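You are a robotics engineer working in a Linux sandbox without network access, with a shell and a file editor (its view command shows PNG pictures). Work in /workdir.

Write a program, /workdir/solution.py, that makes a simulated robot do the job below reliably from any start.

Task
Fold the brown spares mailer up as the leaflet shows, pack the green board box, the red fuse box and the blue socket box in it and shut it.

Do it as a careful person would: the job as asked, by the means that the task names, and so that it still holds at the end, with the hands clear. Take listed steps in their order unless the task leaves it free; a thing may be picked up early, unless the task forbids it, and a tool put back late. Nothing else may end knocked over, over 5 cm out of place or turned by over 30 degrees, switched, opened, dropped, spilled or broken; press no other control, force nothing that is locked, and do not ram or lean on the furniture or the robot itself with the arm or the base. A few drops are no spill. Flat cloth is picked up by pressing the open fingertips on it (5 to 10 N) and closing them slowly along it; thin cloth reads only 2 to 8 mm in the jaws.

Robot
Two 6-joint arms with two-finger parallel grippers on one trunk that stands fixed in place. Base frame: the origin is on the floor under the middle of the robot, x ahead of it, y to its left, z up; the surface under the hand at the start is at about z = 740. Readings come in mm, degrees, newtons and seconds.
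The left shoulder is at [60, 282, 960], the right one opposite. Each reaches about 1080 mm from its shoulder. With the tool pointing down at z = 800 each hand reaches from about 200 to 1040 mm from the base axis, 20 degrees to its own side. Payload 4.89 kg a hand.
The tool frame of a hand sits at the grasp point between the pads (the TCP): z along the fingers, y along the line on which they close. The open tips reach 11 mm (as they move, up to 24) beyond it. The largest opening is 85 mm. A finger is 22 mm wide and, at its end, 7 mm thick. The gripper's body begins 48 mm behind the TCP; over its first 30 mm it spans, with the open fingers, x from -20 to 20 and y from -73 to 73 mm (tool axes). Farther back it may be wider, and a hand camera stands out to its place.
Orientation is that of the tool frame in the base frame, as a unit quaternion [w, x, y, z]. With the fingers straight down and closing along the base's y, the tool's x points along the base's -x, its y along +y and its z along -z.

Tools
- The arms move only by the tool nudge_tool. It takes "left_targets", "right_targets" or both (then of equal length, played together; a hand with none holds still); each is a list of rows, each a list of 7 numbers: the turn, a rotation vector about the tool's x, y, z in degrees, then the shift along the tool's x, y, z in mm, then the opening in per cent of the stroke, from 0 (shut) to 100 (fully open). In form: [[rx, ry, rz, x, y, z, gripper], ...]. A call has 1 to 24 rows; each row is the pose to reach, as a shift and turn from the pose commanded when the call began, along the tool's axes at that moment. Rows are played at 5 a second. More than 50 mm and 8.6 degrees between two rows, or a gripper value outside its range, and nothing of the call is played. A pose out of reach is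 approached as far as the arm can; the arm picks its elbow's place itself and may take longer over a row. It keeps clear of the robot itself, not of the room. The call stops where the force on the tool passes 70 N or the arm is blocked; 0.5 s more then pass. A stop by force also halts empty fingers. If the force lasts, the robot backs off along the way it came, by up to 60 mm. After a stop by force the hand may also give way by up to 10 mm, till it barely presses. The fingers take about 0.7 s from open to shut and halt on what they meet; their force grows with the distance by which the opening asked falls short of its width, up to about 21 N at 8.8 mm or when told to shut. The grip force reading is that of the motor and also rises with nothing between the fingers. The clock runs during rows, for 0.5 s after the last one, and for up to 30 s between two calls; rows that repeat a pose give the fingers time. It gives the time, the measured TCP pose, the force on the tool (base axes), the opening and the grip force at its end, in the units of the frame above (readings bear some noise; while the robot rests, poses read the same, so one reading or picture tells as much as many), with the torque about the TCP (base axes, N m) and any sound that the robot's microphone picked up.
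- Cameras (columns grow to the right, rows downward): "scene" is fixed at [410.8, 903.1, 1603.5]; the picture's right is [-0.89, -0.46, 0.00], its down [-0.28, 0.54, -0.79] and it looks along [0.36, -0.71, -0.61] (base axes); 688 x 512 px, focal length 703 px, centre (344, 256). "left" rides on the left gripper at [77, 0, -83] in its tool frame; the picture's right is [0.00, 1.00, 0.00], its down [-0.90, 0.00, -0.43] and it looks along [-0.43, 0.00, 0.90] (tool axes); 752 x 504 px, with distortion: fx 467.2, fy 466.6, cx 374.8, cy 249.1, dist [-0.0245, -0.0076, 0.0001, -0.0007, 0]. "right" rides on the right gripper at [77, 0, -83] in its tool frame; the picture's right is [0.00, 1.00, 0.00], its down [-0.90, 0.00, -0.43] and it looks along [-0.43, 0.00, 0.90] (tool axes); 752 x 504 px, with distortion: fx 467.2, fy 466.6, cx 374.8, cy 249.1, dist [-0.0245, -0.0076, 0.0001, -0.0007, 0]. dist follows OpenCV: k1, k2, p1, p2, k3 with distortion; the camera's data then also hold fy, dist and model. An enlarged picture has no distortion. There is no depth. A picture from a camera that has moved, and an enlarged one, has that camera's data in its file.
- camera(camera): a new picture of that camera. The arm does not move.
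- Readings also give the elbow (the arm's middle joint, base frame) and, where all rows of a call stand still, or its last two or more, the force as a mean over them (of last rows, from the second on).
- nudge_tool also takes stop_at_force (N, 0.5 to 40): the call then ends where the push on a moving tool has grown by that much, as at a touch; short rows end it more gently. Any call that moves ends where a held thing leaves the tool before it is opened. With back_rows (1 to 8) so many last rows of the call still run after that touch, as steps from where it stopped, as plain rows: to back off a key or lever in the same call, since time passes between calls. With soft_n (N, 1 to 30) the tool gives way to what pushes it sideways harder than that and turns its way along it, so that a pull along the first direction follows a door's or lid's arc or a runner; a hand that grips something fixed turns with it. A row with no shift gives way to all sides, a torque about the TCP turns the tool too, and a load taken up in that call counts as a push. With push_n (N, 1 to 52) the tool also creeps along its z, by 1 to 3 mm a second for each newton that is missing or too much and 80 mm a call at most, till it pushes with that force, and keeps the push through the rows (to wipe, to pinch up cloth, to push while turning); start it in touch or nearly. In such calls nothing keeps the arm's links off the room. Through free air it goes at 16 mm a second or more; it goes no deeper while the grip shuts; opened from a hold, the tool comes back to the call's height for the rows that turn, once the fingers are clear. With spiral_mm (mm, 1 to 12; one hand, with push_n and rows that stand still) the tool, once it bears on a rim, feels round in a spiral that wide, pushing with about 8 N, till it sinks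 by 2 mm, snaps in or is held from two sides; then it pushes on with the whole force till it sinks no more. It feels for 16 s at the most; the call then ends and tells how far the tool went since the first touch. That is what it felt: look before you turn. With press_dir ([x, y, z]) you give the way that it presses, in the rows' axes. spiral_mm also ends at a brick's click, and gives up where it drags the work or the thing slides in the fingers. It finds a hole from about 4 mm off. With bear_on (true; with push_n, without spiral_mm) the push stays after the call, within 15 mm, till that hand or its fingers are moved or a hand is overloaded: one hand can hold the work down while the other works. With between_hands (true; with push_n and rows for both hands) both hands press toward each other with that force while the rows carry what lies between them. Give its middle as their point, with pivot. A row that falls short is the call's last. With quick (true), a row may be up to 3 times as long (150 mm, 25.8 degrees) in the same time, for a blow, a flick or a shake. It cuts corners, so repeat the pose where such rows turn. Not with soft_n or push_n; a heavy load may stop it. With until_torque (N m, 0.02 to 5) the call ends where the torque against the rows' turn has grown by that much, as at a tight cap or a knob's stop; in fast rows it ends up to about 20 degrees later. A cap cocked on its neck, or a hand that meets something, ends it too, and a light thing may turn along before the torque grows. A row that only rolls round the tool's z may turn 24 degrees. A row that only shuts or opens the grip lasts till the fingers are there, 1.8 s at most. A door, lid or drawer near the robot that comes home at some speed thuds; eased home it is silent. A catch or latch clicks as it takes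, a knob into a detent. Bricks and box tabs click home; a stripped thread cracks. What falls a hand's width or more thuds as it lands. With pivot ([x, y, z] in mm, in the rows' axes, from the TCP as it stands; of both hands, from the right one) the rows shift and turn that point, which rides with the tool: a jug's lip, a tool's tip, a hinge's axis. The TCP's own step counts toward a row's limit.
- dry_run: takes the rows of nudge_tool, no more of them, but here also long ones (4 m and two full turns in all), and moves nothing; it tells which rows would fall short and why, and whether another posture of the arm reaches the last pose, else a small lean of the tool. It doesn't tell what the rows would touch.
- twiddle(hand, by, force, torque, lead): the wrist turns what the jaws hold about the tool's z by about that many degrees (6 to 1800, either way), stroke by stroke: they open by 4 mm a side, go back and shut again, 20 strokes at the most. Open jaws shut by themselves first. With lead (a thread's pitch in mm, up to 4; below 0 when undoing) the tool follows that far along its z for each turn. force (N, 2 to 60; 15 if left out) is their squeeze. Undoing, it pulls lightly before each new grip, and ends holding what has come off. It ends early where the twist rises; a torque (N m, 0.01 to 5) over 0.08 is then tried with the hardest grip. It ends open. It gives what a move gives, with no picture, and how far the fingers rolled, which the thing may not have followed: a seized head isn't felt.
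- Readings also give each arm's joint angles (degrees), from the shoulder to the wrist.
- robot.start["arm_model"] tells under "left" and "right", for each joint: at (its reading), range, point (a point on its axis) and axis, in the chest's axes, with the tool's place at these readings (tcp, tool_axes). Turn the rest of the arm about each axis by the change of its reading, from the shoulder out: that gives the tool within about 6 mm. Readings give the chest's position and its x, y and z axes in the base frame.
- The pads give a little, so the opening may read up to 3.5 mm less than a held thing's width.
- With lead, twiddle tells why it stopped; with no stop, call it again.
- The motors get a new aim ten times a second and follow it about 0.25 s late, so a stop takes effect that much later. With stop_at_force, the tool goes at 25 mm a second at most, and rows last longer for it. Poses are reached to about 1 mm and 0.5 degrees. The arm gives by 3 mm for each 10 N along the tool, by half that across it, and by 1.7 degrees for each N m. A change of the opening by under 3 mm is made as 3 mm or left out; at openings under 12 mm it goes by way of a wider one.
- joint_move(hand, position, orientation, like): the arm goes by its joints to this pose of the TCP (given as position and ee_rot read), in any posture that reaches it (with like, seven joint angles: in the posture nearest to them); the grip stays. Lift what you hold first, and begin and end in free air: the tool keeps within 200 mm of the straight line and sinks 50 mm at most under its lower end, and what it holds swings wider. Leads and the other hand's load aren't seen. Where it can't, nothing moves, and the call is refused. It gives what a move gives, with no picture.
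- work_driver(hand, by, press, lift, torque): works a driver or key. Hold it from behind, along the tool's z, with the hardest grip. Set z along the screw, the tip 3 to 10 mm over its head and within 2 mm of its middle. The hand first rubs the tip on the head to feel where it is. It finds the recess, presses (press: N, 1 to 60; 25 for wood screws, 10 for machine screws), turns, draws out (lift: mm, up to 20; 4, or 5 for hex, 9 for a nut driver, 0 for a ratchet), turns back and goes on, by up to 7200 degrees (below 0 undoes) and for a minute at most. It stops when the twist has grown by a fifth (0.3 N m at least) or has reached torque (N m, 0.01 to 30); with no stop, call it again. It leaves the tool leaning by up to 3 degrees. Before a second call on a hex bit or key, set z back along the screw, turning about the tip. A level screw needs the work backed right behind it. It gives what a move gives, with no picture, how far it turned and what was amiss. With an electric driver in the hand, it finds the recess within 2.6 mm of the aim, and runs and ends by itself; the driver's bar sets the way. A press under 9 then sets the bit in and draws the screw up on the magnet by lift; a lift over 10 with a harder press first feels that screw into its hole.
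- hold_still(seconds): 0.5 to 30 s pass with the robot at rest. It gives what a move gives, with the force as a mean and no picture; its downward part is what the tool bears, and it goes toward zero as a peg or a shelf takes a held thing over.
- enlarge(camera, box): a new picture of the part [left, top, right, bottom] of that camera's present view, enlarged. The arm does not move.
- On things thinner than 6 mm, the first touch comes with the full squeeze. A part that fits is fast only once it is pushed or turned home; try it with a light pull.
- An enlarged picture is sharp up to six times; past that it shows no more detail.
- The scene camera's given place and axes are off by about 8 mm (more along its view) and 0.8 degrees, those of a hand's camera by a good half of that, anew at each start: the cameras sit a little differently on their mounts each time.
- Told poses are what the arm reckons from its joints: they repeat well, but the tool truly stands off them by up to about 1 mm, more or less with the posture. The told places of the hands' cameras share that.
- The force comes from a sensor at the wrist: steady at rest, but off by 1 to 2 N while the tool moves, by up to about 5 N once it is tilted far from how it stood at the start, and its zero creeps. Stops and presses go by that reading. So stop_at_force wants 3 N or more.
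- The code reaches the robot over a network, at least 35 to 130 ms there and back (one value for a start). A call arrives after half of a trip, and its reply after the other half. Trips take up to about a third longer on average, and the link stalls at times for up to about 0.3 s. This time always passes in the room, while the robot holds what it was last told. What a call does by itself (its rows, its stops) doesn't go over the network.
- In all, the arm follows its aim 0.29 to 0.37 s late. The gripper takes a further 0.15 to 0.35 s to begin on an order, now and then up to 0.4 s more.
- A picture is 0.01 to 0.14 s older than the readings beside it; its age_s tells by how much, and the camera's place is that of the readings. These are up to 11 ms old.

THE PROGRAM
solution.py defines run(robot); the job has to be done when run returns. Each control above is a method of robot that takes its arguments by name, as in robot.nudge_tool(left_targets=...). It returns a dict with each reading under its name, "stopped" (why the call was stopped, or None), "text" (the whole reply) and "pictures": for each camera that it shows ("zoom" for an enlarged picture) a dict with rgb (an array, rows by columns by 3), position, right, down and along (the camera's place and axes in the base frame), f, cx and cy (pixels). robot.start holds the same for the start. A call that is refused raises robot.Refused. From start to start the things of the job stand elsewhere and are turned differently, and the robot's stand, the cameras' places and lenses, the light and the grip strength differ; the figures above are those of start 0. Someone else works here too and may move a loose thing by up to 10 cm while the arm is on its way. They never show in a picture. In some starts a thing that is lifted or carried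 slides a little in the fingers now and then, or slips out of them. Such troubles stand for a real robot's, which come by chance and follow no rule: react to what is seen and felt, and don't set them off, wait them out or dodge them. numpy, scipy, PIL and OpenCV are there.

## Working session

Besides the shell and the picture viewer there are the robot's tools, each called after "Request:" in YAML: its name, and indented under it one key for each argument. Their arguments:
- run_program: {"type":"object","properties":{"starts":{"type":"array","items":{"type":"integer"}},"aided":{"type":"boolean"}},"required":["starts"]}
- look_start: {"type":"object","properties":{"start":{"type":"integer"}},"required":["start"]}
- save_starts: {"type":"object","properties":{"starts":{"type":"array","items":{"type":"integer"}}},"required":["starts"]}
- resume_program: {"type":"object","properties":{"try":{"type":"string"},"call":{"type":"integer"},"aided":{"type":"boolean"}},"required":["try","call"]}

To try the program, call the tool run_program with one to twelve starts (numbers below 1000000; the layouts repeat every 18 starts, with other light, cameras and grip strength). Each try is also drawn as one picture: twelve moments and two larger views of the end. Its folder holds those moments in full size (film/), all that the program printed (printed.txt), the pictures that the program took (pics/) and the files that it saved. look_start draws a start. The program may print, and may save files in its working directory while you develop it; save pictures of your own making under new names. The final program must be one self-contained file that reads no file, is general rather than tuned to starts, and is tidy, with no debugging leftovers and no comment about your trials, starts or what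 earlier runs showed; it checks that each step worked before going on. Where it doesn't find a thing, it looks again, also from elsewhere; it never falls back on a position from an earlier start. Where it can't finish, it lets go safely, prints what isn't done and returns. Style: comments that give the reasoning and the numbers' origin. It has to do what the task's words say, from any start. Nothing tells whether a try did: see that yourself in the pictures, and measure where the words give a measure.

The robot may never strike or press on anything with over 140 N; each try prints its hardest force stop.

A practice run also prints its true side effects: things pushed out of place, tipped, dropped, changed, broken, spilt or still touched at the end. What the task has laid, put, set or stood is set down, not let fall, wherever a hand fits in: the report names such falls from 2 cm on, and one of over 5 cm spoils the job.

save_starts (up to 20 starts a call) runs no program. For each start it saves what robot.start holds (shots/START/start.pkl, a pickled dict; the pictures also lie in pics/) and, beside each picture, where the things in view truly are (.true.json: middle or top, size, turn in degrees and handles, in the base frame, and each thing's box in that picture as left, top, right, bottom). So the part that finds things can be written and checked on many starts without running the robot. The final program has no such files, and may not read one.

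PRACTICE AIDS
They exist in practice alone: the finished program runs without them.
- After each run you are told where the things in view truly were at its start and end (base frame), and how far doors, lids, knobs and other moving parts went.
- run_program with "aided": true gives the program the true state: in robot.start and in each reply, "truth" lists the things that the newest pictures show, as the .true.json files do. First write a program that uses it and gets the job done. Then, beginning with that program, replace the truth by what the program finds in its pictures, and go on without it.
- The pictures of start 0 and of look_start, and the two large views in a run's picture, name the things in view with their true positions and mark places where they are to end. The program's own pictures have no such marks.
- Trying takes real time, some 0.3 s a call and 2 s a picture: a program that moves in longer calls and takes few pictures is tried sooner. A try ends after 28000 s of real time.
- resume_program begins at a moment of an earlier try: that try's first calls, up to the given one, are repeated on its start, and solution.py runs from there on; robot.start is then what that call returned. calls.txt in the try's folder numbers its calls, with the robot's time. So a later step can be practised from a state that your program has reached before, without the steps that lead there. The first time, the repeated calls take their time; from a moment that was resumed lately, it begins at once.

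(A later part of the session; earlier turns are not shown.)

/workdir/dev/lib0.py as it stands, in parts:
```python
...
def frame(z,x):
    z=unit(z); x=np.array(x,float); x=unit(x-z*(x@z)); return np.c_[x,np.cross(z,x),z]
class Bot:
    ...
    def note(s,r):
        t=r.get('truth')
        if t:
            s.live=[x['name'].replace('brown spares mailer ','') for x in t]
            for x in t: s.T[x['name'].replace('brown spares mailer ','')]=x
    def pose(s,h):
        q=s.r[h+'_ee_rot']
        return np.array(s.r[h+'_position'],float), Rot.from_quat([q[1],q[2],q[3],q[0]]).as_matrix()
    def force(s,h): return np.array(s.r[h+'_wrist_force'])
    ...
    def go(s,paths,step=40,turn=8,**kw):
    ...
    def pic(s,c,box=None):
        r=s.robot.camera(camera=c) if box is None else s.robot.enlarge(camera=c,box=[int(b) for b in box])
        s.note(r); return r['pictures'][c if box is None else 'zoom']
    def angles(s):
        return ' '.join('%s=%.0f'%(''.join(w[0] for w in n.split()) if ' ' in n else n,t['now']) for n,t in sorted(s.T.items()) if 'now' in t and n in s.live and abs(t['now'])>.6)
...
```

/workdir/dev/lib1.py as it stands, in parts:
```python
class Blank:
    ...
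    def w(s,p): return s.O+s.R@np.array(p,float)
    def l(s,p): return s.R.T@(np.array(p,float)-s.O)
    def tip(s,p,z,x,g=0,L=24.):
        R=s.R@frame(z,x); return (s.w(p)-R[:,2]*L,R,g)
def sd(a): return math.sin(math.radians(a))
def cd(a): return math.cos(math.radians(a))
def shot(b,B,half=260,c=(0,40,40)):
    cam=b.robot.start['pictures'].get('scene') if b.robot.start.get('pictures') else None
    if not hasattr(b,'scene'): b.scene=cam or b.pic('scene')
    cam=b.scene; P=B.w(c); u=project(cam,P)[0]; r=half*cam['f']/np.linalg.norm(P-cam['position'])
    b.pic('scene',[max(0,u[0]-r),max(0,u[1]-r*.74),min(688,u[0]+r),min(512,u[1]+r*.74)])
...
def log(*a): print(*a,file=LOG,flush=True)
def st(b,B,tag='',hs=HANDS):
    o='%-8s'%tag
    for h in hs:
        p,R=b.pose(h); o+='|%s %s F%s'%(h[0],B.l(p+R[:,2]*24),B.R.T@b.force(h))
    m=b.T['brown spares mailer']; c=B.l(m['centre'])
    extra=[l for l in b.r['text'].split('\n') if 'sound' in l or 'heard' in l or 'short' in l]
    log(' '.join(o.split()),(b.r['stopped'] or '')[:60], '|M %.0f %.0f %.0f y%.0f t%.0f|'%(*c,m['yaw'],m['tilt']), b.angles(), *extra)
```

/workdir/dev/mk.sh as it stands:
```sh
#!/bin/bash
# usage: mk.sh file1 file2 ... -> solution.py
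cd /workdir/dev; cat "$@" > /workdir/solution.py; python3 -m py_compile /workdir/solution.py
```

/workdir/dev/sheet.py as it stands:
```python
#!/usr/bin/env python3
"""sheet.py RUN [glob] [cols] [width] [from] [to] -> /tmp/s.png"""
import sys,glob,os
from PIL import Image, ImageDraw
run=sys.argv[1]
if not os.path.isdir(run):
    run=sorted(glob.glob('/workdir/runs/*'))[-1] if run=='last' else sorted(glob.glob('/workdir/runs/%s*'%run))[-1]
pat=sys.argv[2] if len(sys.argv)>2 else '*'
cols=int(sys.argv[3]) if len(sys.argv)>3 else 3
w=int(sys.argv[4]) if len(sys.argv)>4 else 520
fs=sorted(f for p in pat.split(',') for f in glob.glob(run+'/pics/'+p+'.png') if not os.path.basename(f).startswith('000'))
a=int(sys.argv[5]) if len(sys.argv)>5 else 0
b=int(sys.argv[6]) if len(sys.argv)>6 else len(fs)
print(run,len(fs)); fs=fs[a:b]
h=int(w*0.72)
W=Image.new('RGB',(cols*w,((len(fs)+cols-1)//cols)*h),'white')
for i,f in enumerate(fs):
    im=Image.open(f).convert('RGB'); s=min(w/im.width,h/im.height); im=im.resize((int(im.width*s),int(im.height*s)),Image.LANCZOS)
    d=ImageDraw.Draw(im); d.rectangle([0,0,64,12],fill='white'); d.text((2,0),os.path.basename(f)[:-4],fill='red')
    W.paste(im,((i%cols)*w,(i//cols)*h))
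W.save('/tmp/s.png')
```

```bash
cd /workdir; cat $(ls -d runs/* | tail -1)/log.txt | tr -s ' '
```

```text
press |l [ -50.8 -130.4 40.1] F[ 0.4 0.2 -0.4]|r [49.8 19.8 6.1] F[ 2.4 -0.8 16.5] |M 0 0 1 y-97 t0| 
side air [ -50.2 -130.8 12.1] [ 0.3 0.1 -0.6] 
side table -1.0 [ -50.7 -122.5 -0.1] [0.2 0.5 1.6] 
side y-116.0 [ -50.3 -116.8 -0.1] [-0.2 -0.7 2.1] 
side y-115.0 [ -50. -115.8 -0.2] [ 1. -0.3 1.8] 
side y-114.0 [ -50.1 -115.1 -0.1] [-1. -0.3 1.7] 
side y-113.0 [ -50.4 -114.2 -0.2] [-0.3 -2.8 2.4] 
side y-112.0 [ -50.5 -113.8 -0.2] [-0.2 -3.3 2.4] 
side y-111.0 [ -50.7 -113.7 -0.3] [-0.1 -4.2 2.8] 
side y-110.0 [ -50.7 -112.2 -0. ] [-0.5 -5.8 2.5] 
side a2 [ -51.1 -111.7 0.5] [-0.1 -3.3 -0.5] 
side a5 [ -51.2 -111.7 2.5] [-0.7 -2.1 -1.6] fw=2
side a10 [ -50.3 -109.6 8.7] [-0.2 -0.1 -0.6] fw=1
side a15 [ -50.2 -108.3 13.3] [-0.2 0.3 -0.3] fw=1
side off [ -50.7 -130.1 19.7] [ 0.2 0.6 -0.2] fw=1
inner5 air [ -50.6 -130.1 12.4] [ 0.1 0.4 -0.3] fw=1
inner5 table -2.0 [ -50.5 -122.6 -0. ] [-0.1 0.3 3. ] fw=1
inner5 y-116.0 [ -49.9 -117.3 0. ] [-0.2 -2.6 4.6] fw=1
inner5 y-115.0 [ -50. -116.6 0. ] [ 0.9 -2.8 4.6] fw=1
inner5 y-114.0 [ -49.8 -115.5 0. ] [ 1. -2.8 4.3] fw=1
inner5 y-113.0 [ -50.3 -115.1 0.2] [ 1.2 -2.9 5. ] fw=1
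inner5 y-112.0 [ -50.1 -113.9 0. ] [ 1.2 -2.9 4.9] fw=1
inner5 y-111.0 [ -50.3 -112.6 0. ] [ 1. -2.7 4.8] fw=1
inner5 y-110.0 [ -50.4 -111.3 -0.1] [ 0.3 -2.4 4.6] fw=1
inner5 y-109.0 [ -50.4 -110.8 0. ] [ 0.5 -3.8 5. ] fw=1
inner5 a2 [ -50.5 -110.5 0.1] [-1.6 -5.5 1.6] fw=1
inner5 a5 [ -50.9 -109.9 0.8] [-2.1 -4.2 -1.3] fw=2
inner5 a10 [ -50.6 -109. 6.1] [-1.3 -4. -2. ] fw=6
inner5 a15 [ -50.9 -106.6 12. ] [ 0.3 0.2 -0.4] 
inner5 off [ -50.2 -130.1 20. ] [ 0.3 0.3 -0.8] 
inner20 air [ -50.4 -130.4 11.6] [ 0.5 0.8 -0.3] 
inner20 table 1.0 [ -50.3 -122.1 1.4] [ 0.7 -0. 1.7] 
inner20 y-116.0 [ -50.5 -116.6 1.6] [-0.1 -0.5 1. ] 
inner20 y-115.0 [ -50.4 -116. 1.5] [-1.2 -0.8 1.5] 
inner20 y-114.0 [ -50.4 -115.3 1.7] [-1. -0.5 1.5] 
inner20 y-113.0 [ -50.8 -113.8 1.6] [ 0.3 -0.2 1.8] 
inner20 y-112.0 [ -50.4 -113.2 1.4] [-0.4 -0.7 2. ] 
inner20 y-111.0 [ -50.2 -112.4 1.4] [-0.3 -0.7 1.7] 
inner20 y-110.0 [ -50.2 -110.8 1.3] [ 0.2 -0.7 1.8] 
inner20 y-109.0 [ -50.2 -110.7 1.3] [ 0.5 -0.3 1.7] 
inner20 a2 [ -50.4 -109. 2.8] [ 0.2 0.6 -0.9] 
inner20 a5 [ -51.1 -108.6 6.3] [-0.2 1.2 -1.1] 
inner20 a10 [ -50.9 -107.9 10.3] [ 0. 0.4 -0.7] 
inner20 a15 [ -50.8 -107. 14.5] [-0.4 0. 0.1] 
inner20 off [ -50.5 -130.7 20.1] [-0.3 0.6 0.2] 
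back-20 air [ -50.4 -131.1 11.7] [-0.2 -0.3 0.2] 
back-20 table -3.0 [ -50.5 -123.3 -1.2] [0. 0.4 2.3] 
back-20 y-116.0 [ -50.6 -117.8 -1.2] [ 0. -1.9 2.2] 
back-20 y-115.0 [ -50.2 -116.2 -1.2] [-0.4 -1.8 2.5] 
back-20 y-114.0 [ -50.5 -115.9 -1.2] [ 0.9 -1.5 2.5] 
back-20 y-113.0 [ -50.2 -115. -1.1] [-0.5 -2.2 3.1] 
back-20 y-112.0 [ -50.1 -113.9 -1. ] [ 0.5 -4.2 5.9] 
back-20 y-111.0 [ -50.2 -113.1 -1.1] [ 0.1 -4.3 6.6] 
back-20 y-110.0 [ -50.3 -113.1 -1.1] [ 0.1 -4.1 6.4] 
back-20 y-109.0 [ -50.2 -111. -1.1] [ 0.4 -3.7 6.2] 
back-20 a2 [ -50.3 -110.3 -1.1] [-0.5 -2.3 0.6] 
back-20 a5 [ -50.4 -109.8 1.5] [-0.7 -2.7 -0.6] fw=3
back-20 a10 [ -50.2 -108.6 7.2] [ 0.3 -0.4 0.1] 
back-20 a15 [ -50.6 -107.5 11.8] [ 0.6 -0. -0.2] 
back-20 off [ -50.3 -131.5 20.1] [-0.4 0.5 -0.1] 
back20 air [ -50.2 -131.6 12.5] [-0.1 0.3 0.3] 
back20 table 1.0 [ -50.6 -123.2 3.4] [-0.8 0.8 4.1] 
back20 y-116.0 [ -50. -118.7 3.4] [ 0.3 -3.5 5.3] 
back20 y-115.0 [ -49.9 -118.3 3.4] [ 0.3 -3.4 5.4] 
back20 y-114.0 [ -50.1 -116.6 3.4] [ 1.2 -2.8 5.3] 
back20 y-113.0 [ -50.1 -116. 3.2] [ 0. -2.6 5.3] 
back20 y-112.0 [ -50.1 -115. 3.2] [-0.1 -2.2 5. ] 
back20 y-111.0 [ -49.9 -114.2 3.3] [ 0.2 -2.6 5.3] 
back20 y-110.0 [ -49.9 -112.7 3.2] [ 0.2 -2.9 5.5] 
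back20 y-109.0 [ -49.9 -111.9 3.4] [ 0.3 -3.3 5.9] 
back20 a2 [ -50.1 -110.1 3.2] [ 0.1 0.3 -0.3] 
back20 a5 [ -50.7 -109.7 6.9] [ 0.2 0.9 -0.5] 
back20 a10 [ -50.4 -109.2 11.2] [ 0.1 0.7 -0.4] 
back20 a15 [ -50.5 -108.3 16. ] [-0.1 0.7 -1. ] 
back20 off [ -50.3 -132. 20.9] [-0.2 0.2 0. ] 
```

```bash
cd /workdir; cat > dev/e2.py <<'EOF'
def run(robot):
    b=Bot(robot); b.T['brown spares mailer']['yaw']=-97.3; B=Blank(b)
    zr=[-sd(45),0,-cd(45)]; xr=[0,-1,0]; xl=[-1,0,0]; dn=[0,0,-1]
    R=B.R@frame([0,sd(15),-cd(15)],xl); c=np.array([0,42.5,11.])
    if (B.R.T@R@c)[1]>0: c[1]*=-1
    def P(y,zz): return {'left':[(B.w([25,y,zz])-R@c,R,100)]}
    def s(tag):
        p,Rm=b.pose('left'); log(tag,B.l(p+Rm@c),B.R.T@(b.force('left')-f0),B.R.T@b.force('right'),B.l(b.T['brown spares mailer']['centre']),b.angles(),b.r['stopped'] or '')
    b.go({'right':[B.tip([50,40,120],zr,xr),B.tip([50,40,15],zr,xr)],'left':[(B.w([-100,-135,200]),R,100),P(-125,40)['left'][0]]})
    b.go({'right':[B.tip([50,40,-7],zr,xr)]},step=3); st(b,B,'press')
    b.pic('scene')
    b.go(P(-122,8)); f0=b.force('left'); s('air')
    b.go(P(-120,0.5)); s('table')
    y=-115.; zz=0.5
    while y<-104:
        b.go(P(y,zz)); s('y%.1f'%y)
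        if (B.R.T@(b.force('left')-f0))[1]<-8: break
        y+=1
    r=-54-y
    for a in (3,6,10,15,20,25,30,35):
        b.go(P(-54-r*cd(a),zz+r*sd(a)),step=2); s('a%d'%a)
    shot(b,B)
    for y in (-95,-85,-75,-65,-55,-45,-35,-25,-15):
        b.go(P(y,33),step=5); s('y%d'%y)
        if y in (-75,-55,-35,-25,-15):
            b.go(P(-108,33),step=10); s('  off')
    shot(b,B)
    for t in (2,10,30):
        b.r=robot.hold_still(seconds=t); b.note(b.r); s('wait')
EOF
dev/mk.sh lib0.py lib1.py e2.py
```

```text
(no output)
```

Request:
run_program:
  starts: [0]
  aided: true

```text
start 0: the program ran to its end; ended at 99 s after 38 calls; force stops 0; side effects: wj mailer is still touched; picture: runs/009_start0/film.png
truly, at the start (base frame, mm): brown spares mailer middle [733.0, 28.0, 741.0], turned -97.0 degrees; green board box middle [936.0, 244.0, 748.0], turned 158.0 degrees; brown spares mailer inside top [737.0, 27.0, 743.0], turned -97.0 degrees; red fuse box middle [762.0, -258.0, 748.0], turned -60.0 degrees; blue socket box middle [898.0, -198.0, 748.0], turned -15.0 degrees; brown spares mailer right inner wall middle [709.0, -162.0, 741.0], turned to 0.0 degrees (shut 90.0, open 0.0); brown spares mailer left inner wall middle [758.0, 217.0, 741.0], turned to 0.0 degrees (shut 90.0, open 0.0); brown spares mailer left front ear middle [665.0, 151.0, 741.0], turned to -0.0 degrees (shut 90.0, open 0.0); brown spares mailer right wall top middle [713.0, -129.0, 741.0], turned to 0.0 degrees (shut 90.0, open 0.0); brown spares mailer right front ear middle [637.0, -75.0, 741.0], turned to -0.0 degrees (shut 90.0, open 0.0); brown spares mailer left wall top middle [753.0, 184.0, 741.0], turned to 0.0 degrees (shut 90.0, open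 0.0); brown spares mailer right outer wall middle [718.0, -96.0, 741.0], turned to -0.0 degrees (shut 90.0, open 0.0); brown spares mailer left outer wall middle [749.0, 151.0, 741.0], turned to -0.0 degrees (shut 90.0, open 0.0); brown spares mailer right back ear middle [801.0, -96.0, 741.0], turned to 0.0 degrees (shut 90.0, open 0.0); brown spares mailer left back ear middle [830.0, 130.0, 741.0], turned to 0.0 degrees (shut 90.0, open 0.0); brown spares mailer front wall middle [650.0, 38.0, 741.0], turned to 0.0 degrees (shut 90.0, open 0.0)
truly, at the end (base frame, mm): brown spares mailer middle [735.0, 27.0, 741.0], turned -97.0 degrees; green board box middle [936.0, 244.0, 748.0], turned 158.0 degrees; brown spares mailer inside top [739.0, 27.0, 743.0], turned -97.0 degrees; red fuse box middle [762.0, -258.0, 748.0], turned -60.0 degrees; blue socket box middle [898.0, -198.0, 748.0], turned -15.0 degrees; brown spares mailer front wall middle [652.0, 38.0, 742.0], turned to 0.1 degrees (shut 90.0, open 0.0); brown spares mailer right back ear middle [803.0, -96.0, 742.0], turned to 0.0 degrees (shut 90.0, open 0.0); brown spares mailer right outer wall middle [719.0, -95.0, 741.0], turned to 0.0 degrees (shut 90.0, open 0.0); brown spares mailer back wall middle [819.0, 16.0, 741.0], turned to 0.0 degrees (shut 90.0, open 0.0); brown spares mailer right wall top middle [715.0, -129.0, 742.0], turned to -0.0 degrees (shut 90.0, open 0.0); brown spares mailer right inner wall middle [710.0, -162.0, 742.0], turned to -0.0 degrees (shut 90.0, open 0.0); brown spares mailer right lid wing middle [888.0, -98.0, 742.0], turned to 0.0 degrees (shut 90.0, open 0.0); brown spares mailer lid middle [901.0, 6.0, 741.0], turned to -0.0 degrees (shut 90.0, open 0.0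); brown spares mailer left front ear middle [668.0, 151.0, 742.0], turned to 0.0 degrees (shut 90.0, open 0.0); brown spares mailer left outer wall middle [751.0, 150.0, 742.0], turned to 0.0 degrees (shut 90.0, open 0.0); brown spares mailer left back ear middle [832.0, 129.0, 742.0], turned to 0.0 degrees (shut 90.0, open 0.0)
truly, parts that move: brown spares mailer right inner wall turns from 90 (shut) to 0 (open) degrees: 0 at the start, 0 to 0 on the way, -0 at the end; brown spares mailer left inner wall turns from 90 (shut) to 0 (open) degrees: 0 at the start, 0 to 0 on the way, 0 at the end; brown spares mailer left front ear turns from 90 (shut) to 0 (open) degrees: -0 at the start, -0 to -0 on the way, 0 at the end; brown spares mailer right wall top turns from 90 (shut) to 0 (open) degrees: 0 at the start, 0 to 0 on the way, -0 at the end; brown spares mailer right front ear turns from 90 (shut) to 0 (open) degrees: -0 at the start, -0 to -0 on the way, 0 at the end; brown spares mailer left wall top turns from 90 (shut) to 0 (open) degrees: 0 at the start, 0 to 0 on the way, 0 at the end; brown spares mailer right outer wall turns from 90 (shut) to 0 (open) degrees: -0 at the start, -0 to -0 on the way, 0 at the end; brown spares mailer left outer wall turns from 90 (shut) to 0 (open) degrees: -0 at the start, -0 to -0 on the way, 0 at the end
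```

```bash
cd /workdir; cat $(ls -d runs/* | tail -1)/log.txt | tr -s ' '; dev/sheet.py last '*zoom' 2 600
```

```text
press |l [ 24.5 -81.6 38.7] F[ 0.3 0.6 -0.7]|r [49.4 39.9 5.7] F[ 3.1 -3.6 26.4] |M -0 1 1 y-97 t0| 
air [ 24.5 -122.4 7.8] [0. 0. 0.] [ 2.9 -3.4 26. ] [-0.1 1. 1. ] 
table [ 24.6 -121.1 0.9] [-0.4 -1.1 1.9] [ 2.9 -3.4 26.6] [-0.1 1. 1. ] 
y-115.0 [ 24.1 -115.5 0.9] [-0.8 -1.6 1.5] [ 2.9 -3.4 26.6] [-0.1 1. 1. ] 
y-114.0 [ 24.8 -115. 0.9] [-0.4 -1.9 1.6] [ 3. -3. 26.4] [-0.1 1. 1. ] 
y-113.0 [ 24.6 -113.6 0.9] [ 0.6 -2. 1.2] [ 2.9 -3.4 26.8] [-0.1 1. 1. ] 
y-112.0 [ 24.7 -113.4 0.9] [-0.6 -3.3 1.3] [ 2.8 -2.5 26.5] [-0.1 1. 1. ] 
y-111.0 [ 24.7 -113.3 0.9] [ 0.4 -5.6 1.7] [ 2.9 -3. 26.1] [-0.1 1. 1. ] 
y-110.0 [ 24.4 -112.6 1.1] [-0. -8.4 2.3] [ 2.8 -1.5 26.2] [0.9 1.1 1. ] 
a3 [ 24.3 -112.4 2.2] [-1.5 -7. -0.5] [ 3. -0.9 26.2] [0.9 1.1 1. ] fw=1 
a6 [ 24.2 -112.2 4.7] [-1.4 -6.6 -1.2] [ 2.7 -0.9 26.1] [0.9 1.1 1. ] fw=3 
a10 [ 24.4 -111.7 8.3] [-0.7 -5.7 -2. ] [ 3.2 -0.8 25.9] [0.7 2.1 2. ] fw=7 
a15 [ 24.5 -108.2 14.6] [ 0.4 -0.3 -0.5] [ 2.5 0. 26. ] [0.7 2.1 1. ] 
a20 [ 24.3 -107.1 19.9] [ 0.3 -0.8 0.4] [ 2.8 0.1 26. ] [0.7 2.1 1. ] 
a25 [ 24.8 -105. 23.8] [ 0.1 -1. -0.5] [ 2.5 0.1 26.2] [0.7 2.1 1. ] 
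a30 [ 24.6 -102.7 28.3] [ 0.6 -0.1 -0.1] [ 2.8 0.2 26.2] [0.7 2.1 1. ] 
a35 [ 24.2 -100.2 32.6] [ 0.1 -0.6 -0.4] [ 2.5 -0.3 26.1] [0.7 2.1 1. ] 
y-95 [ 24.7 -95.4 33. ] [ 0.2 -0.4 -0.3] [ 2.6 0.3 26.3] [0.7 2.1 1. ] 
y-85 [ 24.4 -85.7 33. ] [ 0.2 -0.7 0.1] [ 2.5 0. 26.1] [0.7 2.1 1. ] 
y-75 [ 24.3 -75.5 32.6] [-0. -0.4 -0.2] [ 2.3 0.4 26. ] [0.7 2.1 1. ] 
 off [ 24.6 -108.3 32.1] [ 0.3 0. -0.1] [ 2.6 0.3 26.1] [0.7 2.1 1. ] 
y-65 [ 24.6 -64.9 32.8] [-0.4 0.1 -0.3] [ 2.5 0.1 26.3] [0.7 2.1 1. ] 
y-55 [ 24.6 -55.3 33.2] [0.1 0.2 0.5] [ 2.5 0.4 26.2] [0.7 2.1 1. ] 
 off [ 24.8 -108.3 32.5] [0.3 0.3 0. ] [ 2.2 0.8 25.9] [0.7 2.1 1. ] 
y-45 [ 24.9 -45.1 33.1] [ 0. -1.1 0.3] [ 2.2 0.7 26.2] [0.7 2.1 1. ] 
y-35 [ 24.4 -35.2 33. ] [ 0. -0.1 0.5] [ 2.2 0.6 26.2] [0.7 2.1 1. ] 
 off [ 24.5 -107.9 32.5] [-0.1 -0. -0.4] [ 2.1 1. 26.1] [0.7 2.1 1. ] 
y-25 [ 24.1 -25. 32.9] [ 0.1 -0.3 0. ] [ 2.3 0.5 26.3] [0.7 2.1 1. ] 
 off [ 24.6 -108.4 32.5] [-0.2 0.1 -0.1] [ 2.3 0.9 26.2] [0.7 2.1 1. ] 
y-15 [ 24.7 -15.1 32.5] [ 0.2 -0.7 0.1] [ 2. 1.1 25.7] [0.7 2.1 1. ] 
 off [ 24.1 -108. 32.1] [0.5 0.5 0.3] [ 2.5 1.2 26.1] [0.7 2.1 1. ] 
wait [ 24.3 -108.1 32.6] [0.4 0.1 0.2] [ 2.5 1. 25.7] [0.7 2.1 1. ] 
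wait [ 24.3 -108.1 32.6] [0.4 0.3 0.4] [ 2.2 1.6 25.6] [0.7 2.1 1. ] 
wait [ 24.3 -108.1 32.6] [0.3 0.1 0.1] [ 2. 2.1 25.9] [0.7 2.1 1. ] 
/workdir/runs/009_start0 2
```

View /tmp/s.png

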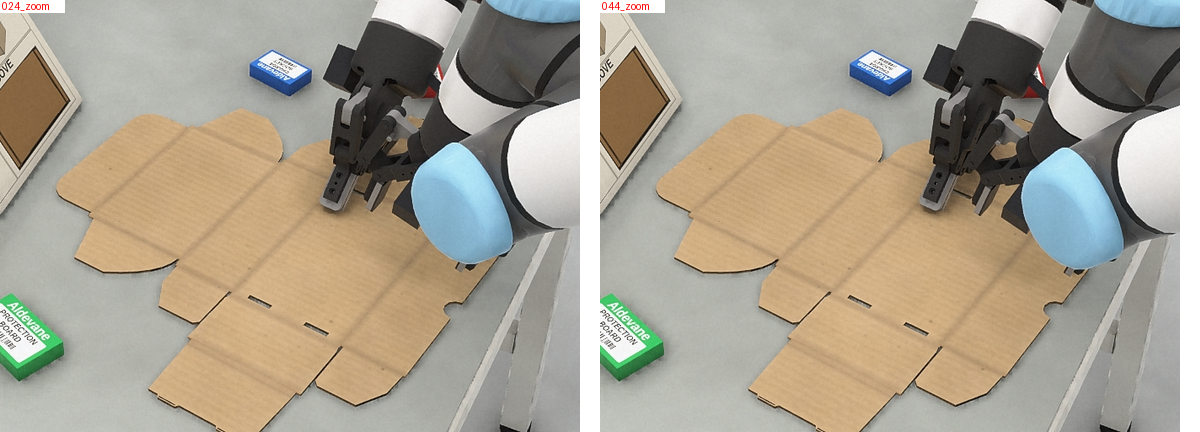

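```bash
cd /workdir; cat > dev/e2.py <<'EOF'
def run(robot):
    b=Bot(robot); b.T['brown spares mailer']['yaw']=-97.3; B=Blank(b)
    zr=[-sd(45),0,-cd(45)]; xr=[0,-1,0]; xl=[-1,0,0]; dn=[0,0,-1]
    # drag test with open fingers
    b.go({'right':[B.tip([0,60,120],dn,xr,100,11),B.tip([0,60,10],dn,xr,100,11)]})
    f0=b.force('right')
    b.go({'right':[B.tip([0,60,-1],dn,xr,100,11)]},step=3); st(b,B,'press',['right']); log(B.R.T@f0)
    for y in (50,40,60):
        b.go({'right':[B.tip([0,y,-1],dn,xr,100,11)]},step=3); st(b,B,'drag',['right'])
    b.go({'right':[B.tip([0,60,60],dn,xr,100,11)]}); st(b,B,'up',['right'])
    B=Blank(b)
    R=B.R@frame([0,sd(8),-cd(8)],xl); c=np.array([0,42.5,11.])
    if (B.R.T@R@c)[1]>0: c[1]*=-1
    def P(y,zz): return {'left':[(B.w([-25,y,zz])-R@c,R,100)]}
    def s(tag):
        p,Rm=b.pose('left'); log(tag,B.l(p+Rm@c),B.R.T@(b.force('left')-f0),B.R.T@b.force('right'),B.l(b.T['brown spares mailer']['centre']),b.angles(),b.r['stopped'] or '')
    b.go({'right':[B.tip([10,5,120],zr,xr),B.tip([10,5,15],zr,xr)],'left':[(B.w([-150,-135,200]),R,100),P(-125,40)['left'][0]]})
    b.go({'right':[B.tip([10,5,-14],zr,xr)]},step=3); st(b,B,'press')
    b.pic('scene')
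    b.go(P(-122,8)); f0=b.force('left'); s('air')
    b.go(P(-120,-.5)); s('table')
    y=-113.; zz=-.5
    while y<-100:
        b.go(P(y,zz)); s('y%.1f'%y)
        if (B.R.T@(b.force('left')-f0))[1]<-17: break
        y+=2
    r=-54-y
    for a in (5,10,15,20,25,30,35,40,45):
        b.go(P(-54-r*cd(a),zz+r*sd(a)),step=2); s('a%d'%a)
    shot(b,B)
    if b.T['front wall']['now']<20: return
    for y in (-85,-75,-65,-55,-45,-35,-25):
        b.go(P(y,36),step=5); s('y%d'%y)
        if y in (-75,-55,-35,-25,-15):
            b.go(P(-104,36),step=10); s('  off')
    shot(b,B)
    for t in (2,10,30):
        b.r=robot.hold_still(seconds=t); b.note(b.r); s('wait')
EOF
dev/mk.sh lib0.py lib1.py e2.py
```

```text
(no output)
```

Request:
run_program:
  starts: [0]
  aided: true

```text
start 0: the program ran to its end; ended at 37 s after 26 calls; force stops 0; side effects: wj mailer is still touched; picture: runs/010_start0/film.png
truly, at the start (base frame, mm): brown spares mailer middle [733.0, 28.0, 741.0], turned -97.0 degrees; green board box middle [936.0, 244.0, 748.0], turned 158.0 degrees; brown spares mailer inside top [737.0, 27.0, 743.0], turned -97.0 degrees; red fuse box middle [762.0, -258.0, 748.0], turned -60.0 degrees; blue socket box middle [898.0, -198.0, 748.0], turned -15.0 degrees; brown spares mailer right inner wall middle [709.0, -162.0, 741.0], turned to 0.0 degrees (shut 90.0, open 0.0); brown spares mailer left inner wall middle [758.0, 217.0, 741.0], turned to 0.0 degrees (shut 90.0, open 0.0); brown spares mailer left front ear middle [665.0, 151.0, 741.0], turned to -0.0 degrees (shut 90.0, open 0.0); brown spares mailer right wall top middle [713.0, -129.0, 741.0], turned to 0.0 degrees (shut 90.0, open 0.0); brown spares mailer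 right front ear middle [637.0, -75.0, 741.0], turned to -0.0 degrees (shut 90.0, open 0.0); brown spares mailer left wall top middle [753.0, 184.0, 741.0], turned to 0.0 degrees (shut 90.0, open 0.0); brown spares mailer right outer wall middle [718.0, -96.0, 741.0], turned to -0.0 degrees (shut 90.0, open 0.0); brown spares mailer left outer wall middle [749.0, 151.0, 741.0], turned to -0.0 degrees (shut 90.0, open 0.0); brown spares mailer right back ear middle [801.0, -96.0, 741.0], turned to 0.0 degrees (shut 90.0, open 0.0); brown spares mailer left back ear middle [830.0, 130.0, 741.0], turned to 0.0 degrees (shut 90.0, open 0.0); brown spares mailer front wall middle [650.0, 38.0, 741.0], turned to 0.0 degrees (shut 90.0, open 0.0)
truly, at the end (base frame, mm): brown spares mailer middle [735.0, 27.0, 741.0], turned -98.0 degrees; green board box middle [936.0, 244.0, 748.0], turned 158.0 degrees; brown spares mailer inside top [739.0, 26.0, 743.0], turned -98.0 degrees; blue socket box middle [898.0, -198.0, 748.0], turned -15.0 degrees; brown spares mailer front wall middle [652.0, 39.0, 742.0], turned to 0.1 degrees (shut 90.0, open 0.0); brown spares mailer back wall middle [819.0, 14.0, 742.0], turned to 0.0 degrees (shut 90.0, open 0.0); brown spares mailer right outer wall middle [717.0, -96.0, 742.0], turned to 0.1 degrees (shut 90.0, open 0.0); brown spares mailer left front ear middle [670.0, 151.0, 742.0], turned to 0.0 degrees (shut 90.0, open 0.0); brown spares mailer right back ear middle [801.0, -98.0, 742.0], turned to 0.0 degrees (shut 90.0, open 0.0); brown spares mailer left outer wall middle [754.0, 149.0, 742.0], turned to 0.1 degrees (shut 90.0, open 0.0); brown spares mailer right front ear middle [636.0, -74.0, 742.0], turned to 0.0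 degrees (shut 90.0, open 0.0); brown spares mailer left wall top middle [759.0, 183.0, 742.0], turned to -0.0 degrees (shut 90.0, open 0.0); brown spares mailer left back ear middle [834.0, 127.0, 742.0], turned to 0.0 degrees (shut 90.0, open 0.0); brown spares mailer lid middle [901.0, 2.0, 742.0], turned to -0.0 degrees (shut 90.0, open 0.0); brown spares mailer left inner wall middle [764.0, 216.0, 742.0], turned to -0.0 degrees (shut 90.0, open 0.0); brown spares mailer right lid wing middle [886.0, -101.0, 742.0], turned to 0.0 degrees (shut 90.0, open 0.0)
truly, parts that move: brown spares mailer right inner wall turns from 90 (shut) to 0 (open) degrees: 0 at the start, 0 to 0 on the way, 0 at the end; brown spares mailer left inner wall turns from 90 (shut) to 0 (open) degrees: 0 at the start, 0 to 0 on the way, -0 at the end; brown spares mailer left front ear turns from 90 (shut) to 0 (open) degrees: -0 at the start, -0 to -0 on the way, 0 at the end; brown spares mailer right wall top turns from 90 (shut) to 0 (open) degrees: 0 at the start, 0 to 0 on the way, 0 at the end; brown spares mailer right front ear turns from 90 (shut) to 0 (open) degrees: -0 at the start, -0 to -0 on the way, 0 at the end; brown spares mailer left wall top turns from 90 (shut) to 0 (open) degrees: 0 at the start, 0 to 0 on the way, -0 at the end; brown spares mailer right outer wall turns from 90 (shut) to 0 (open) degrees: -0 at the start, -0 to 0.1 on the way, 0.1 at the end; brown spares mailer left outer wall turns from 90 (shut) to 0 (open) degrees: -0 at the start, -0 to 0.1 on the way, 0.1 at the end
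```

```bash
cd /workdir; cat $(ls -d runs/* | tail -1)/log.txt | tr -s ' '; dev/sheet.py last '*zoom' 2 500
```

```text
press |r [ -0.9 59.8 -11. ] F[ 0.4 -0.9 5.5] |M 1 0 1 y-97 t0| 
[-0.2 -0.1 0.2]
drag |r [ -0.1 51. -10.8] F[0.4 2.1 5.9] |M 1 -8 1 y-97 t0| 
drag |r [ 0.5 41.1 -11.1] F[0.3 1.7 6.2] |M 1 -18 2 y-97 t0| 
drag |r [ -0.4 59.4 -11. ] F[-0.2 -2.6 5.3] |M 0 -2 2 y-97 t0| 
up |r [-0.3 59.9 47.4] F[-0.1 -0.2 -0.1] |M 0 -2 2 y-97 t0| 
press |l [-25.1 -82. 33.8] F[ 0.2 0.3 -0.4]|r [9.7 5.4 5.9] F[ 4.7 -5.6 39.3] |M 0 0 1 y-97 t0| 
air [ -25. -122.4 8.1] [0. 0. 0.] [ 4.5 -5.2 39.1] [0. 0. 1.] 
table [ -25.7 -120.6 0.5] [-0.7 -1.6 3.2] [ 4.5 -4.8 38.7] [0. 0. 1.] 
y-113.0 [ -25.1 -114.3 0.2] [ 0.1 -3.5 3.5] [ 4.6 -4.7 38.8] [0. 0. 1.] 
y-111.0 [ -25.1 -114. 0.2] [-0.9 -8.4 3. ] [ 4.3 -4.6 38.9] [0. 0. 1.] 
y-109.0 [ -25.3 -112.6 0.4] [ 0.3 -10.4 3.7] [ 5. -2.1 38.8] [0.9 1.1 1. ] 
y-107.0 [ -25.4 -112.2 0.4] [ -1.4 -15. 4.4] [ 3.7 -0.1 39.5] [0.9 1.1 1. ] 
y-105.0 [ -25.8 -110.9 0.5] [ -2.3 -17.2 5.1] [ 3.9 2.4 38.8] [0.7 2.1 1. ] 
a5 [ -26.2 -109.6 1.5] [ -1.6 -14.3 -0.8] [ 4.7 4. 39.2] [0.6 3.1 1. ] fw=1 
a10 [ -25.9 -109.2 6.3] [ -3.7 -15.8 -0.1] [ 5. 4.2 39. ] [0.5 4.1 1. ] fw=5 
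a15 [ -26.2 -108.5 11. ] [ -3.3 -16.1 -0.7] [ 4.5 4.4 39. ] [0.5 4.1 1. ] fw=10 
a20 [ -26.1 -107.5 15.2] [ -3.2 -15.5 -0.7] [ 4.5 4.5 39. ] [0.5 4.1 1. ] fw=14 
a25 [ -25.3 -100.2 20.4] [ 0.4 -0.3 -0.3] [ 4.9 4.5 39.9] [0.5 4.1 1. ] 
a30 [-25.2 -97.6 24.4] [ 0.2 -0.3 -0.6] [ 4.5 4.4 39.5] [0.5 4.1 1. ] 
a35 [-25.1 -95.3 28.5] [-0.1 -0.2 -0.5] [ 4.7 4.3 39.4] [0.5 4.1 1. ] 
a40 [-25.3 -92.7 31.5] [-0.2 -0.5 -0.4] [ 4.8 4.5 39.5] [0.5 4.1 1. ] 
a45 [-25.3 -89.7 34.8] [-0.3 -0.6 0. ] [ 4.5 4.3 39.4] [0.5 4.1 1. ] 
/workdir/runs/010_start0 1
```

```bash
cd /workdir; cat > dev/e2.py <<'EOF'
def run(robot):
    b=Bot(robot); b.T['brown spares mailer']['yaw']=-97.3; B=Blank(b)
    zr=[-sd(45),0,-cd(45)]; xr=[0,-1,0]; xl=[-1,0,0]; dn=[0,0,-1]
    b.go({'right':[B.tip([0,60,120],dn,xr,100,11),B.tip([0,60,10],dn,xr,100,11)]})
    b.go({'right':[B.tip([0,60,-2],dn,xr,100,11)]},step=3)
    b.go({'right':[B.tip([0,-15,-2],dn,xr,100,11)]},step=8)
    b.go({'right':[B.tip([0,-15,60],dn,xr,100,11)]}); st(b,B,'up',['right'])
    B=Blank(b)
    R=B.R@frame([0,sd(45),-cd(45)],xr); c=np.array([-11,0,24.])
    def P(y,zz): return {'left':[(B.w([-25,y,zz])-R@c,R,0)]}
    def s(tag):
        p,Rm=b.pose('left'); q=B.l(p+Rm@c); F=B.R.T@(b.force('left')-f0)
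        log(tag,q,F,'M%.0f'%((q[1]+54)*F[2]-(q[2]-1.5)*F[1]),B.l(b.T['brown spares mailer']['centre']),b.angles(),b.r['stopped'] or '')
    b.go({'right':[B.tip([10,25,120],zr,xr),B.tip([10,25,15],zr,xr)],'left':[(B.w([-150,-135,200]),R,0),P(-140,40)['left'][0]]})
    b.go({'right':[B.tip([10,25,-10],zr,xr)]},step=3); st(b,B,'press')
    b.pic('scene')
    b.go(P(-135,-12)); f0=b.force('left'); s('air')
    b.go(P(-105,-12)); s('under')
    shot(b,B)
    def A(a,r=48): return P(-54-r*cd(a)-1.5*sd(a),1.5+r*sd(a)-1.5*cd(a))
    cur=0
    for a in (5,10,20,30,40,50,'o',60,70,80,90,'o',90,100,110,'o',110,120,130,'o',130,140,150,'o'):
        if a=='o':
            seq=np.linspace(cur,0,7)[1:]
            for x in seq: b.go(A(x),step=10); s('   back %d'%x)
            cur=0
            b.r=robot.hold_still(seconds=10); b.note(b.r); s('wait')
        else:
            b.go({'left':[A(x)['left'][0] for x in np.linspace(cur,a,int((a-cur)/10)+2)[1:]]},step=10); s('a%d'%a); cur=a
            if a==130: shot(b,B)
    shot(b,B)
    for t in (30,30):
        b.r=robot.hold_still(seconds=t); b.note(b.r); s('wait')
EOF
dev/mk.sh lib0.py lib1.py e2.py
```

```text
(no output)
```

Request:
run_program:
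  starts: [0]
  aided: true

```text
start 0: the program ran to its end; ended at 194 s after 69 calls; force stops 0; side effects: wj mailer is still touched; picture: runs/011_start0/film.png
truly, at the start (base frame, mm): brown spares mailer middle [733.0, 28.0, 741.0], turned -97.0 degrees; green board box middle [936.0, 244.0, 748.0], turned 158.0 degrees; brown spares mailer inside top [737.0, 27.0, 743.0], turned -97.0 degrees; red fuse box middle [762.0, -258.0, 748.0], turned -60.0 degrees; blue socket box middle [898.0, -198.0, 748.0], turned -15.0 degrees; brown spares mailer right inner wall middle [709.0, -162.0, 741.0], turned to 0.0 degrees (shut 90.0, open 0.0); brown spares mailer left inner wall middle [758.0, 217.0, 741.0], turned to 0.0 degrees (shut 90.0, open 0.0); brown spares mailer left front ear middle [665.0, 151.0, 741.0], turned to -0.0 degrees (shut 90.0, open 0.0); brown spares mailer right wall top middle [713.0, -129.0, 741.0], turned to 0.0 degrees (shut 90.0, open 0.0); brown spares mailer right front ear middle [637.0, -75.0, 741.0], turned to -0.0 degrees (shut 90.0, open 0.0); brown spares mailer left wall top middle [753.0, 184.0, 741.0], turned to 0.0 degrees (shut 90.0, open 0.0); brown spares mailer right outer wall middle [718.0, -96.0, 741.0], turned to -0.0 degrees (shut 90.0, open 0.0); brown spares mailer left outer wall middle [749.0, 151.0, 741.0], turned to -0.0 degrees (shut 90.0, open 0.0); brown spares mailer right back ear middle [801.0, -96.0, 741.0], turned to 0.0 degrees (shut 90.0, open 0.0); brown spares mailer left back ear middle [830.0, 130.0, 741.0], turned to 0.0 degrees (shut 90.0, open 0.0); brown spares mailer front wall middle [650.0, 38.0, 741.0], turned to 0.0 degrees (shut 90.0, open 0.0)
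truly, at the end (base frame, mm): brown spares mailer middle [670.0, 37.0, 741.0], turned -98.0 degrees; green board box middle [936.0, 244.0, 748.0], turned 158.0 degrees; brown spares mailer inside top [674.0, 36.0, 743.0], turned -98.0 degrees; red fuse box middle [762.0, -258.0, 748.0], turned -60.0 degrees; blue socket box middle [898.0, -198.0, 748.0], turned -15.0 degrees; brown spares mailer back wall middle [754.0, 26.0, 741.0], turned to 0.0 degrees (shut 90.0, open 0.0); brown spares mailer front wall middle [610.0, 45.0, 771.0], turned to 76.6 degrees (shut 90.0, open 0.0); brown spares mailer right outer wall middle [654.0, -86.0, 741.0], turned to 0.0 degrees (shut 90.0, open 0.0); brown spares mailer right back ear middle [738.0, -87.0, 742.0], turned to 0.0 degrees (shut 90.0, open 0.0); brown spares mailer left front ear middle [624.0, 158.0, 770.0], turned to -3.2 degrees (shut 90.0, open 0.0); brown spares mailer right front ear middle [594.0, -67.0, 770.0], turned to -3.2 degrees (shut 90.0, open 0.0); brown spares mailer right wall top middle [649.0, -119.0, 742.0], turned to -0.0 degrees (shut 90.0, open 0.0); brown spares mailer lid middle [836.0, 15.0, 741.0], turned to -0.0 degrees (shut 90.0, open 0.0); brown spares mailer left back ear middle [768.0, 139.0, 742.0], turned to 0.0 degrees (shut 90.0, open 0.0); brown spares mailer left outer wall middle [687.0, 160.0, 741.0], turned to 0.0 degrees (shut 90.0, open 0.0); brown spares mailer right lid wing middle [823.0, -89.0, 742.0], turned to 0.0 degrees (shut 90.0, open 0.0)
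truly, parts that move: brown spares mailer right inner wall turns from 90 (shut) to 0 (open) degrees: 0 at the start, 0 to 0 on the way, 0 at the end; brown spares mailer left inner wall turns from 90 (shut) to 0 (open) degrees: 0 at the start, 0 to 0 on the way, 0 at the end; brown spares mailer left front ear turns from 90 (shut) to 0 (open) degrees: -0 at the start, -14.2 to -0 on the way, -3.2 at the end; brown spares mailer right wall top turns from 90 (shut) to 0 (open) degrees: 0 at the start, 0 to 0 on the way, -0 at the end; brown spares mailer right front ear turns from 90 (shut) to 0 (open) degrees: -0 at the start, -14.2 to -0 on the way, -3.2 at the end; brown spares mailer left wall top turns from 90 (shut) to 0 (open) degrees: 0 at the start, 0 to 0 on the way, -0 at the end; brown spares mailer right outer wall turns from 90 (shut) to 0 (open) degrees: -0 at the start, -0 to -0 on the way, 0 at the end; brown spares mailer left outer wall turns from 90 (shut) to 0 (open) degrees: -0 at the start, -0 to -0 on the way, 0 at the end
```

```bash
cd /workdir; cat $(ls -d runs/* | tail -1)/log.txt | tr -s ' '; dev/sheet.py last '*zoom' 2 500
```

```text
up |r [ -0.1 -15.2 47.2] F[-0.4 -0.3 -0.4] |M -1 -65 2 y-98 t0| 
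press |l [ -25.3 -148.7 32.4] F[-0.9 1.6 -0.1]|r [ 9.9 24.8 5.9] F[ 3.4 -4.4 31.9] |M 0 0 1 y-98 t0| 
air [ -25.9 -135.6 -11.6] [0. 0. 0.] M0 [0. 0. 1.] 
under [ -25.9 -104.8 -11.7] [ 0.2 0.2 -0.1] M8 [0. 0. 1.] 
a5 [ -26.1 -102.3 4.1] [ 0.8 -3.1 -4.1] M206 [0. 0. 1.] fw=14 
a10 [ -25.7 -101.8 7.6] [-0.8 -1.1 -4.7] M232 [0. 0. 1.] fw=17 
a20 [-26.4 -99.8 17.1] [ 1. -1.3 -4. ] M203 [0. 0. 1.] fw=26 
a30 [-26. -96.6 25. ] [-0.4 -1.9 -4.5] M236 [0. 0. 1.] fw=33 
a40 [-26. -92.3 30.8] [ 0.5 -1.7 -3.9] M200 [0. 0. 1.] fw=40 
a50 [-25.8 -86.5 37.6] [-0.6 -2. -5.4] M248 [0. 0. 1.] fw=50 
 back 41 [-25.9 -90.9 33.5] [-1. -0.9 -2.3] M115 [0. 0. 1.] fw=43 
 back 33 [-25.7 -95.3 27.9] [ 0.2 -1.5 -0.5] M60 [0. 0. 1.] fw=36 
 back 25 [-25.8 -98.3 21. ] [-0.5 -0.9 -0.5] M39 [0. 0. 1.] fw=30 
 back 16 [ -26.2 -100.3 13.9] [-0.5 0.1 -0.2] M8 [0. 0. 1.] fw=23 
 back 8 [ -25.6 -101.7 7.3] [ 0.5 -0. 0.1] M-5 [0. 0. 1.] fw=22 
 back 0 [ -26.2 -101.9 0.5] [ 0.6 0.1 -0.2] M10 [0. 0. 1.] fw=22 
wait [ -26.2 -101.8 0.6] [ 0.3 -0.1 0. ] M-0 [-0.1 1. 1. ] fw=22 
a60 [-26.1 -79.6 41.7] [ 0.2 -3.6 -3.1] M224 [-0.1 1. 1. ] fw=59 
a70 [-26. -72.4 45.7] [-1.3 -3.2 -3.2] M201 [-0.1 1. 1. ] fw=68 
a80 [-26.1 -64.9 48. ] [-0.5 -3.5 -2.9] M194 [-0.1 1. 1. ] fw=78 
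a90 [-26.2 -56. 49.7] [-1.6 -4.1 -1. ] M197 [-0.1 1. 1. ] fw=89 
 back 75 [-26.1 -67.4 47.9] [-0.1 -1.7 0.2] M77 [-0.1 1. 1. ] fw=75 
 back 60 [-25.4 -79.6 42.5] [-1.5 -0.9 -0.5] M50 [-0.1 1. 1. ] fw=59 
 back 45 [-25.7 -88.7 33.8] [0. 0.4 0.3] M-24 [-0.1 1. 1. ] fw=44 
 back 30 [-25.4 -96.3 23.9] [ 0.2 -0.1 0. ] M2 [-0.1 1. 1. ] fw=43 
 back 15 [ -25.3 -100.9 12.1] [ 0.3 0.3 -0.6] M25 [-0.1 1. 1. ] fw=43 
 back 0 [ -25.4 -101.8 -0.3] [-0.2 -0.3 0.2] M-10 [-0.1 1. 1. ] fw=43 
wait [ -25.3 -101.8 -0.2] [-0. -0.4 -0.1] M4 [-0.1 1. 1. ] fw=43 
a90 [-25.6 -56.5 49. ] [-0.8 -4.2 -0.7] M199 [-0.1 1. 1. ] fw=88 
a100 [-25.5 -48.3 48.8] [-0.4 -3.9 0. ] M184 [-0.1 1. 1. ] fw=98 
a110 [-25.5 -39.6 47.4] [ 0.2 -3.7 -0.3] M166 [-0.1 1. 1. ] fw=108 
 back 91 [-25.1 -54.4 49.6] [-0.5 -2.1 -0.8] M101 [-0.1 1. 1. ] fw=90 
 back 73 [-25.5 -69.1 46.7] [-0.2 -0.6 -0.6] M38 [-0.1 1. 1. ] fw=73 
 back 55 [-25.5 -82.2 40. ] [-0.1 0.6 0.5] M-37 [-0.1 1. 1. ] fw=55 
 back 36 [-25.5 -93.5 29.4] [ 0.2 0.2 -0.1] M-2 [-0.1 1. 1. ] fw=53 
 back 18 [-25.5 -99.8 14.9] [ 0.3 0.7 -0.1] M-5 [-0.1 1. 1. ] fw=53 
 back 0 [ -25.8 -101.3 -0.4] [ 0.1 -0.1 0.1] M-5 [-0.1 1. 1. ] fw=53 
wait [ -25.8 -101.2 -0.2] [-0.1 -0. -0.1] M5 [-0.1 1. 1. ] fw=53 
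a110 [-25.4 -39.1 47.4] [ 0.2 -3.6 0.3] M170 [-0.1 1. 1. ] fw=108 
a120 [-25.5 -32.1 44.6] [ 1.2 -3.9 1.1] M190 [-0.1 1. 1. ] fw=117 
a130 [-25.7 -24.6 40.1] [-0.4 -3. 2.3] M183 [-0.1 1. 1. ] fw=128 
 back 108 [-25.1 -40.5 47.2] [ 0.1 -2.2 -0.9] M89 [-0.1 1. 1. ] fw=107 
 back 86 [-25.3 -58.5 49. ] [-0.3 -0.5 -0.3] M23 [-0.1 1. 1. ] fw=85 
 back 65 [-25.4 -74.8 44. ] [ 0.3 0.2 -0.2] M-6 [-0.1 1. 1. ] fw=66 
 back 43 [-25.6 -90. 32.8] [-0.4 0. -0.1] M2 [-0.1 1. 1. ] fw=66 
 back 21 [-25.5 -99.2 17.8] [-0.1 0.4 -0.1] M-2 [-0.1 1. 1. ] fw=66 
 back 0 [ -25.8 -101.8 -0.1] [-0.3 -0. 0.4] M-19 [-0.1 1. 1. ] fw=66 
wait [ -25.8 -101.8 0.1] [-0.3 -0. 0.2] M-10 [-0.1 1. 1. ] fw=66 
a130 [-25.8 -24.8 39.8] [ 0.1 -2.1 2.6] M157 [-0.1 1. 1. ] fw=128 
a140 [-25.7 -20. 35.8] [-0.5 -6.2 6.3] M428 [-0.1 1. 1. ] fw=136 lfe=-2 rfe=-2 
a150 [-25.6 -17.6 33.4] [ -3.3 -14.2 15.7] M1024 [-0.1 1. 1. ] fw=142 lfe=-14 rfe=-14 
 back 125 [-25.7 -28. 41.4] [ 0.6 -1.4 0.1] M60 [-0.1 1. 1. ] fw=124 lfe=-3 rfe=-3 
 back 100 [-25.4 -47.1 48.8] [-0.9 -0.7 0.2] M36 [-0.1 1. 1. ] fw=99 lfe=-3 rfe=-3 
 back 75 [-26. -67.4 47.4] [-0.3 0.2 -0.4] M-2 [-0.1 1. 1. ] fw=77 lfe=-3 rfe=-3 
 back 50 [-25.5 -85.5 36.6] [ 0.1 0.6 -0.6] M-3 [-0.1 1. 1. ] fw=77 lfe=-3 rfe=-3 
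 back 25 [-25.3 -97.3 20.2] [-0.5 -0.2 0.4] M-14 [-0.1 1. 1. ] fw=77 lfe=-3 rfe=-3 
 back 0 [ -25.5 -102.4 -0.9] [0.6 0.8 0. ] M2 [-0.1 1. 1. ] fw=77 lfe=-3 rfe=-3 
wait [ -25.3 -101.7 -0.1] [0.2 0.9 0. ] M2 [-0.1 1. 1. ] fw=77 lfe=-3 rfe=-3 
wait [ -25.3 -101.7 -0.1] [ 0.1 0.9 -0.2] M11 [-0.1 1. 1. ] fw=77 lfe=-3 rfe=-3 
wait [ -25.3 -101.7 -0.1] [0.3 1. 0. ] M2 [-0.1 1. 1. ] fw=77 lfe=-3 rfe=-3 
/workdir/runs/011_start0 4
```

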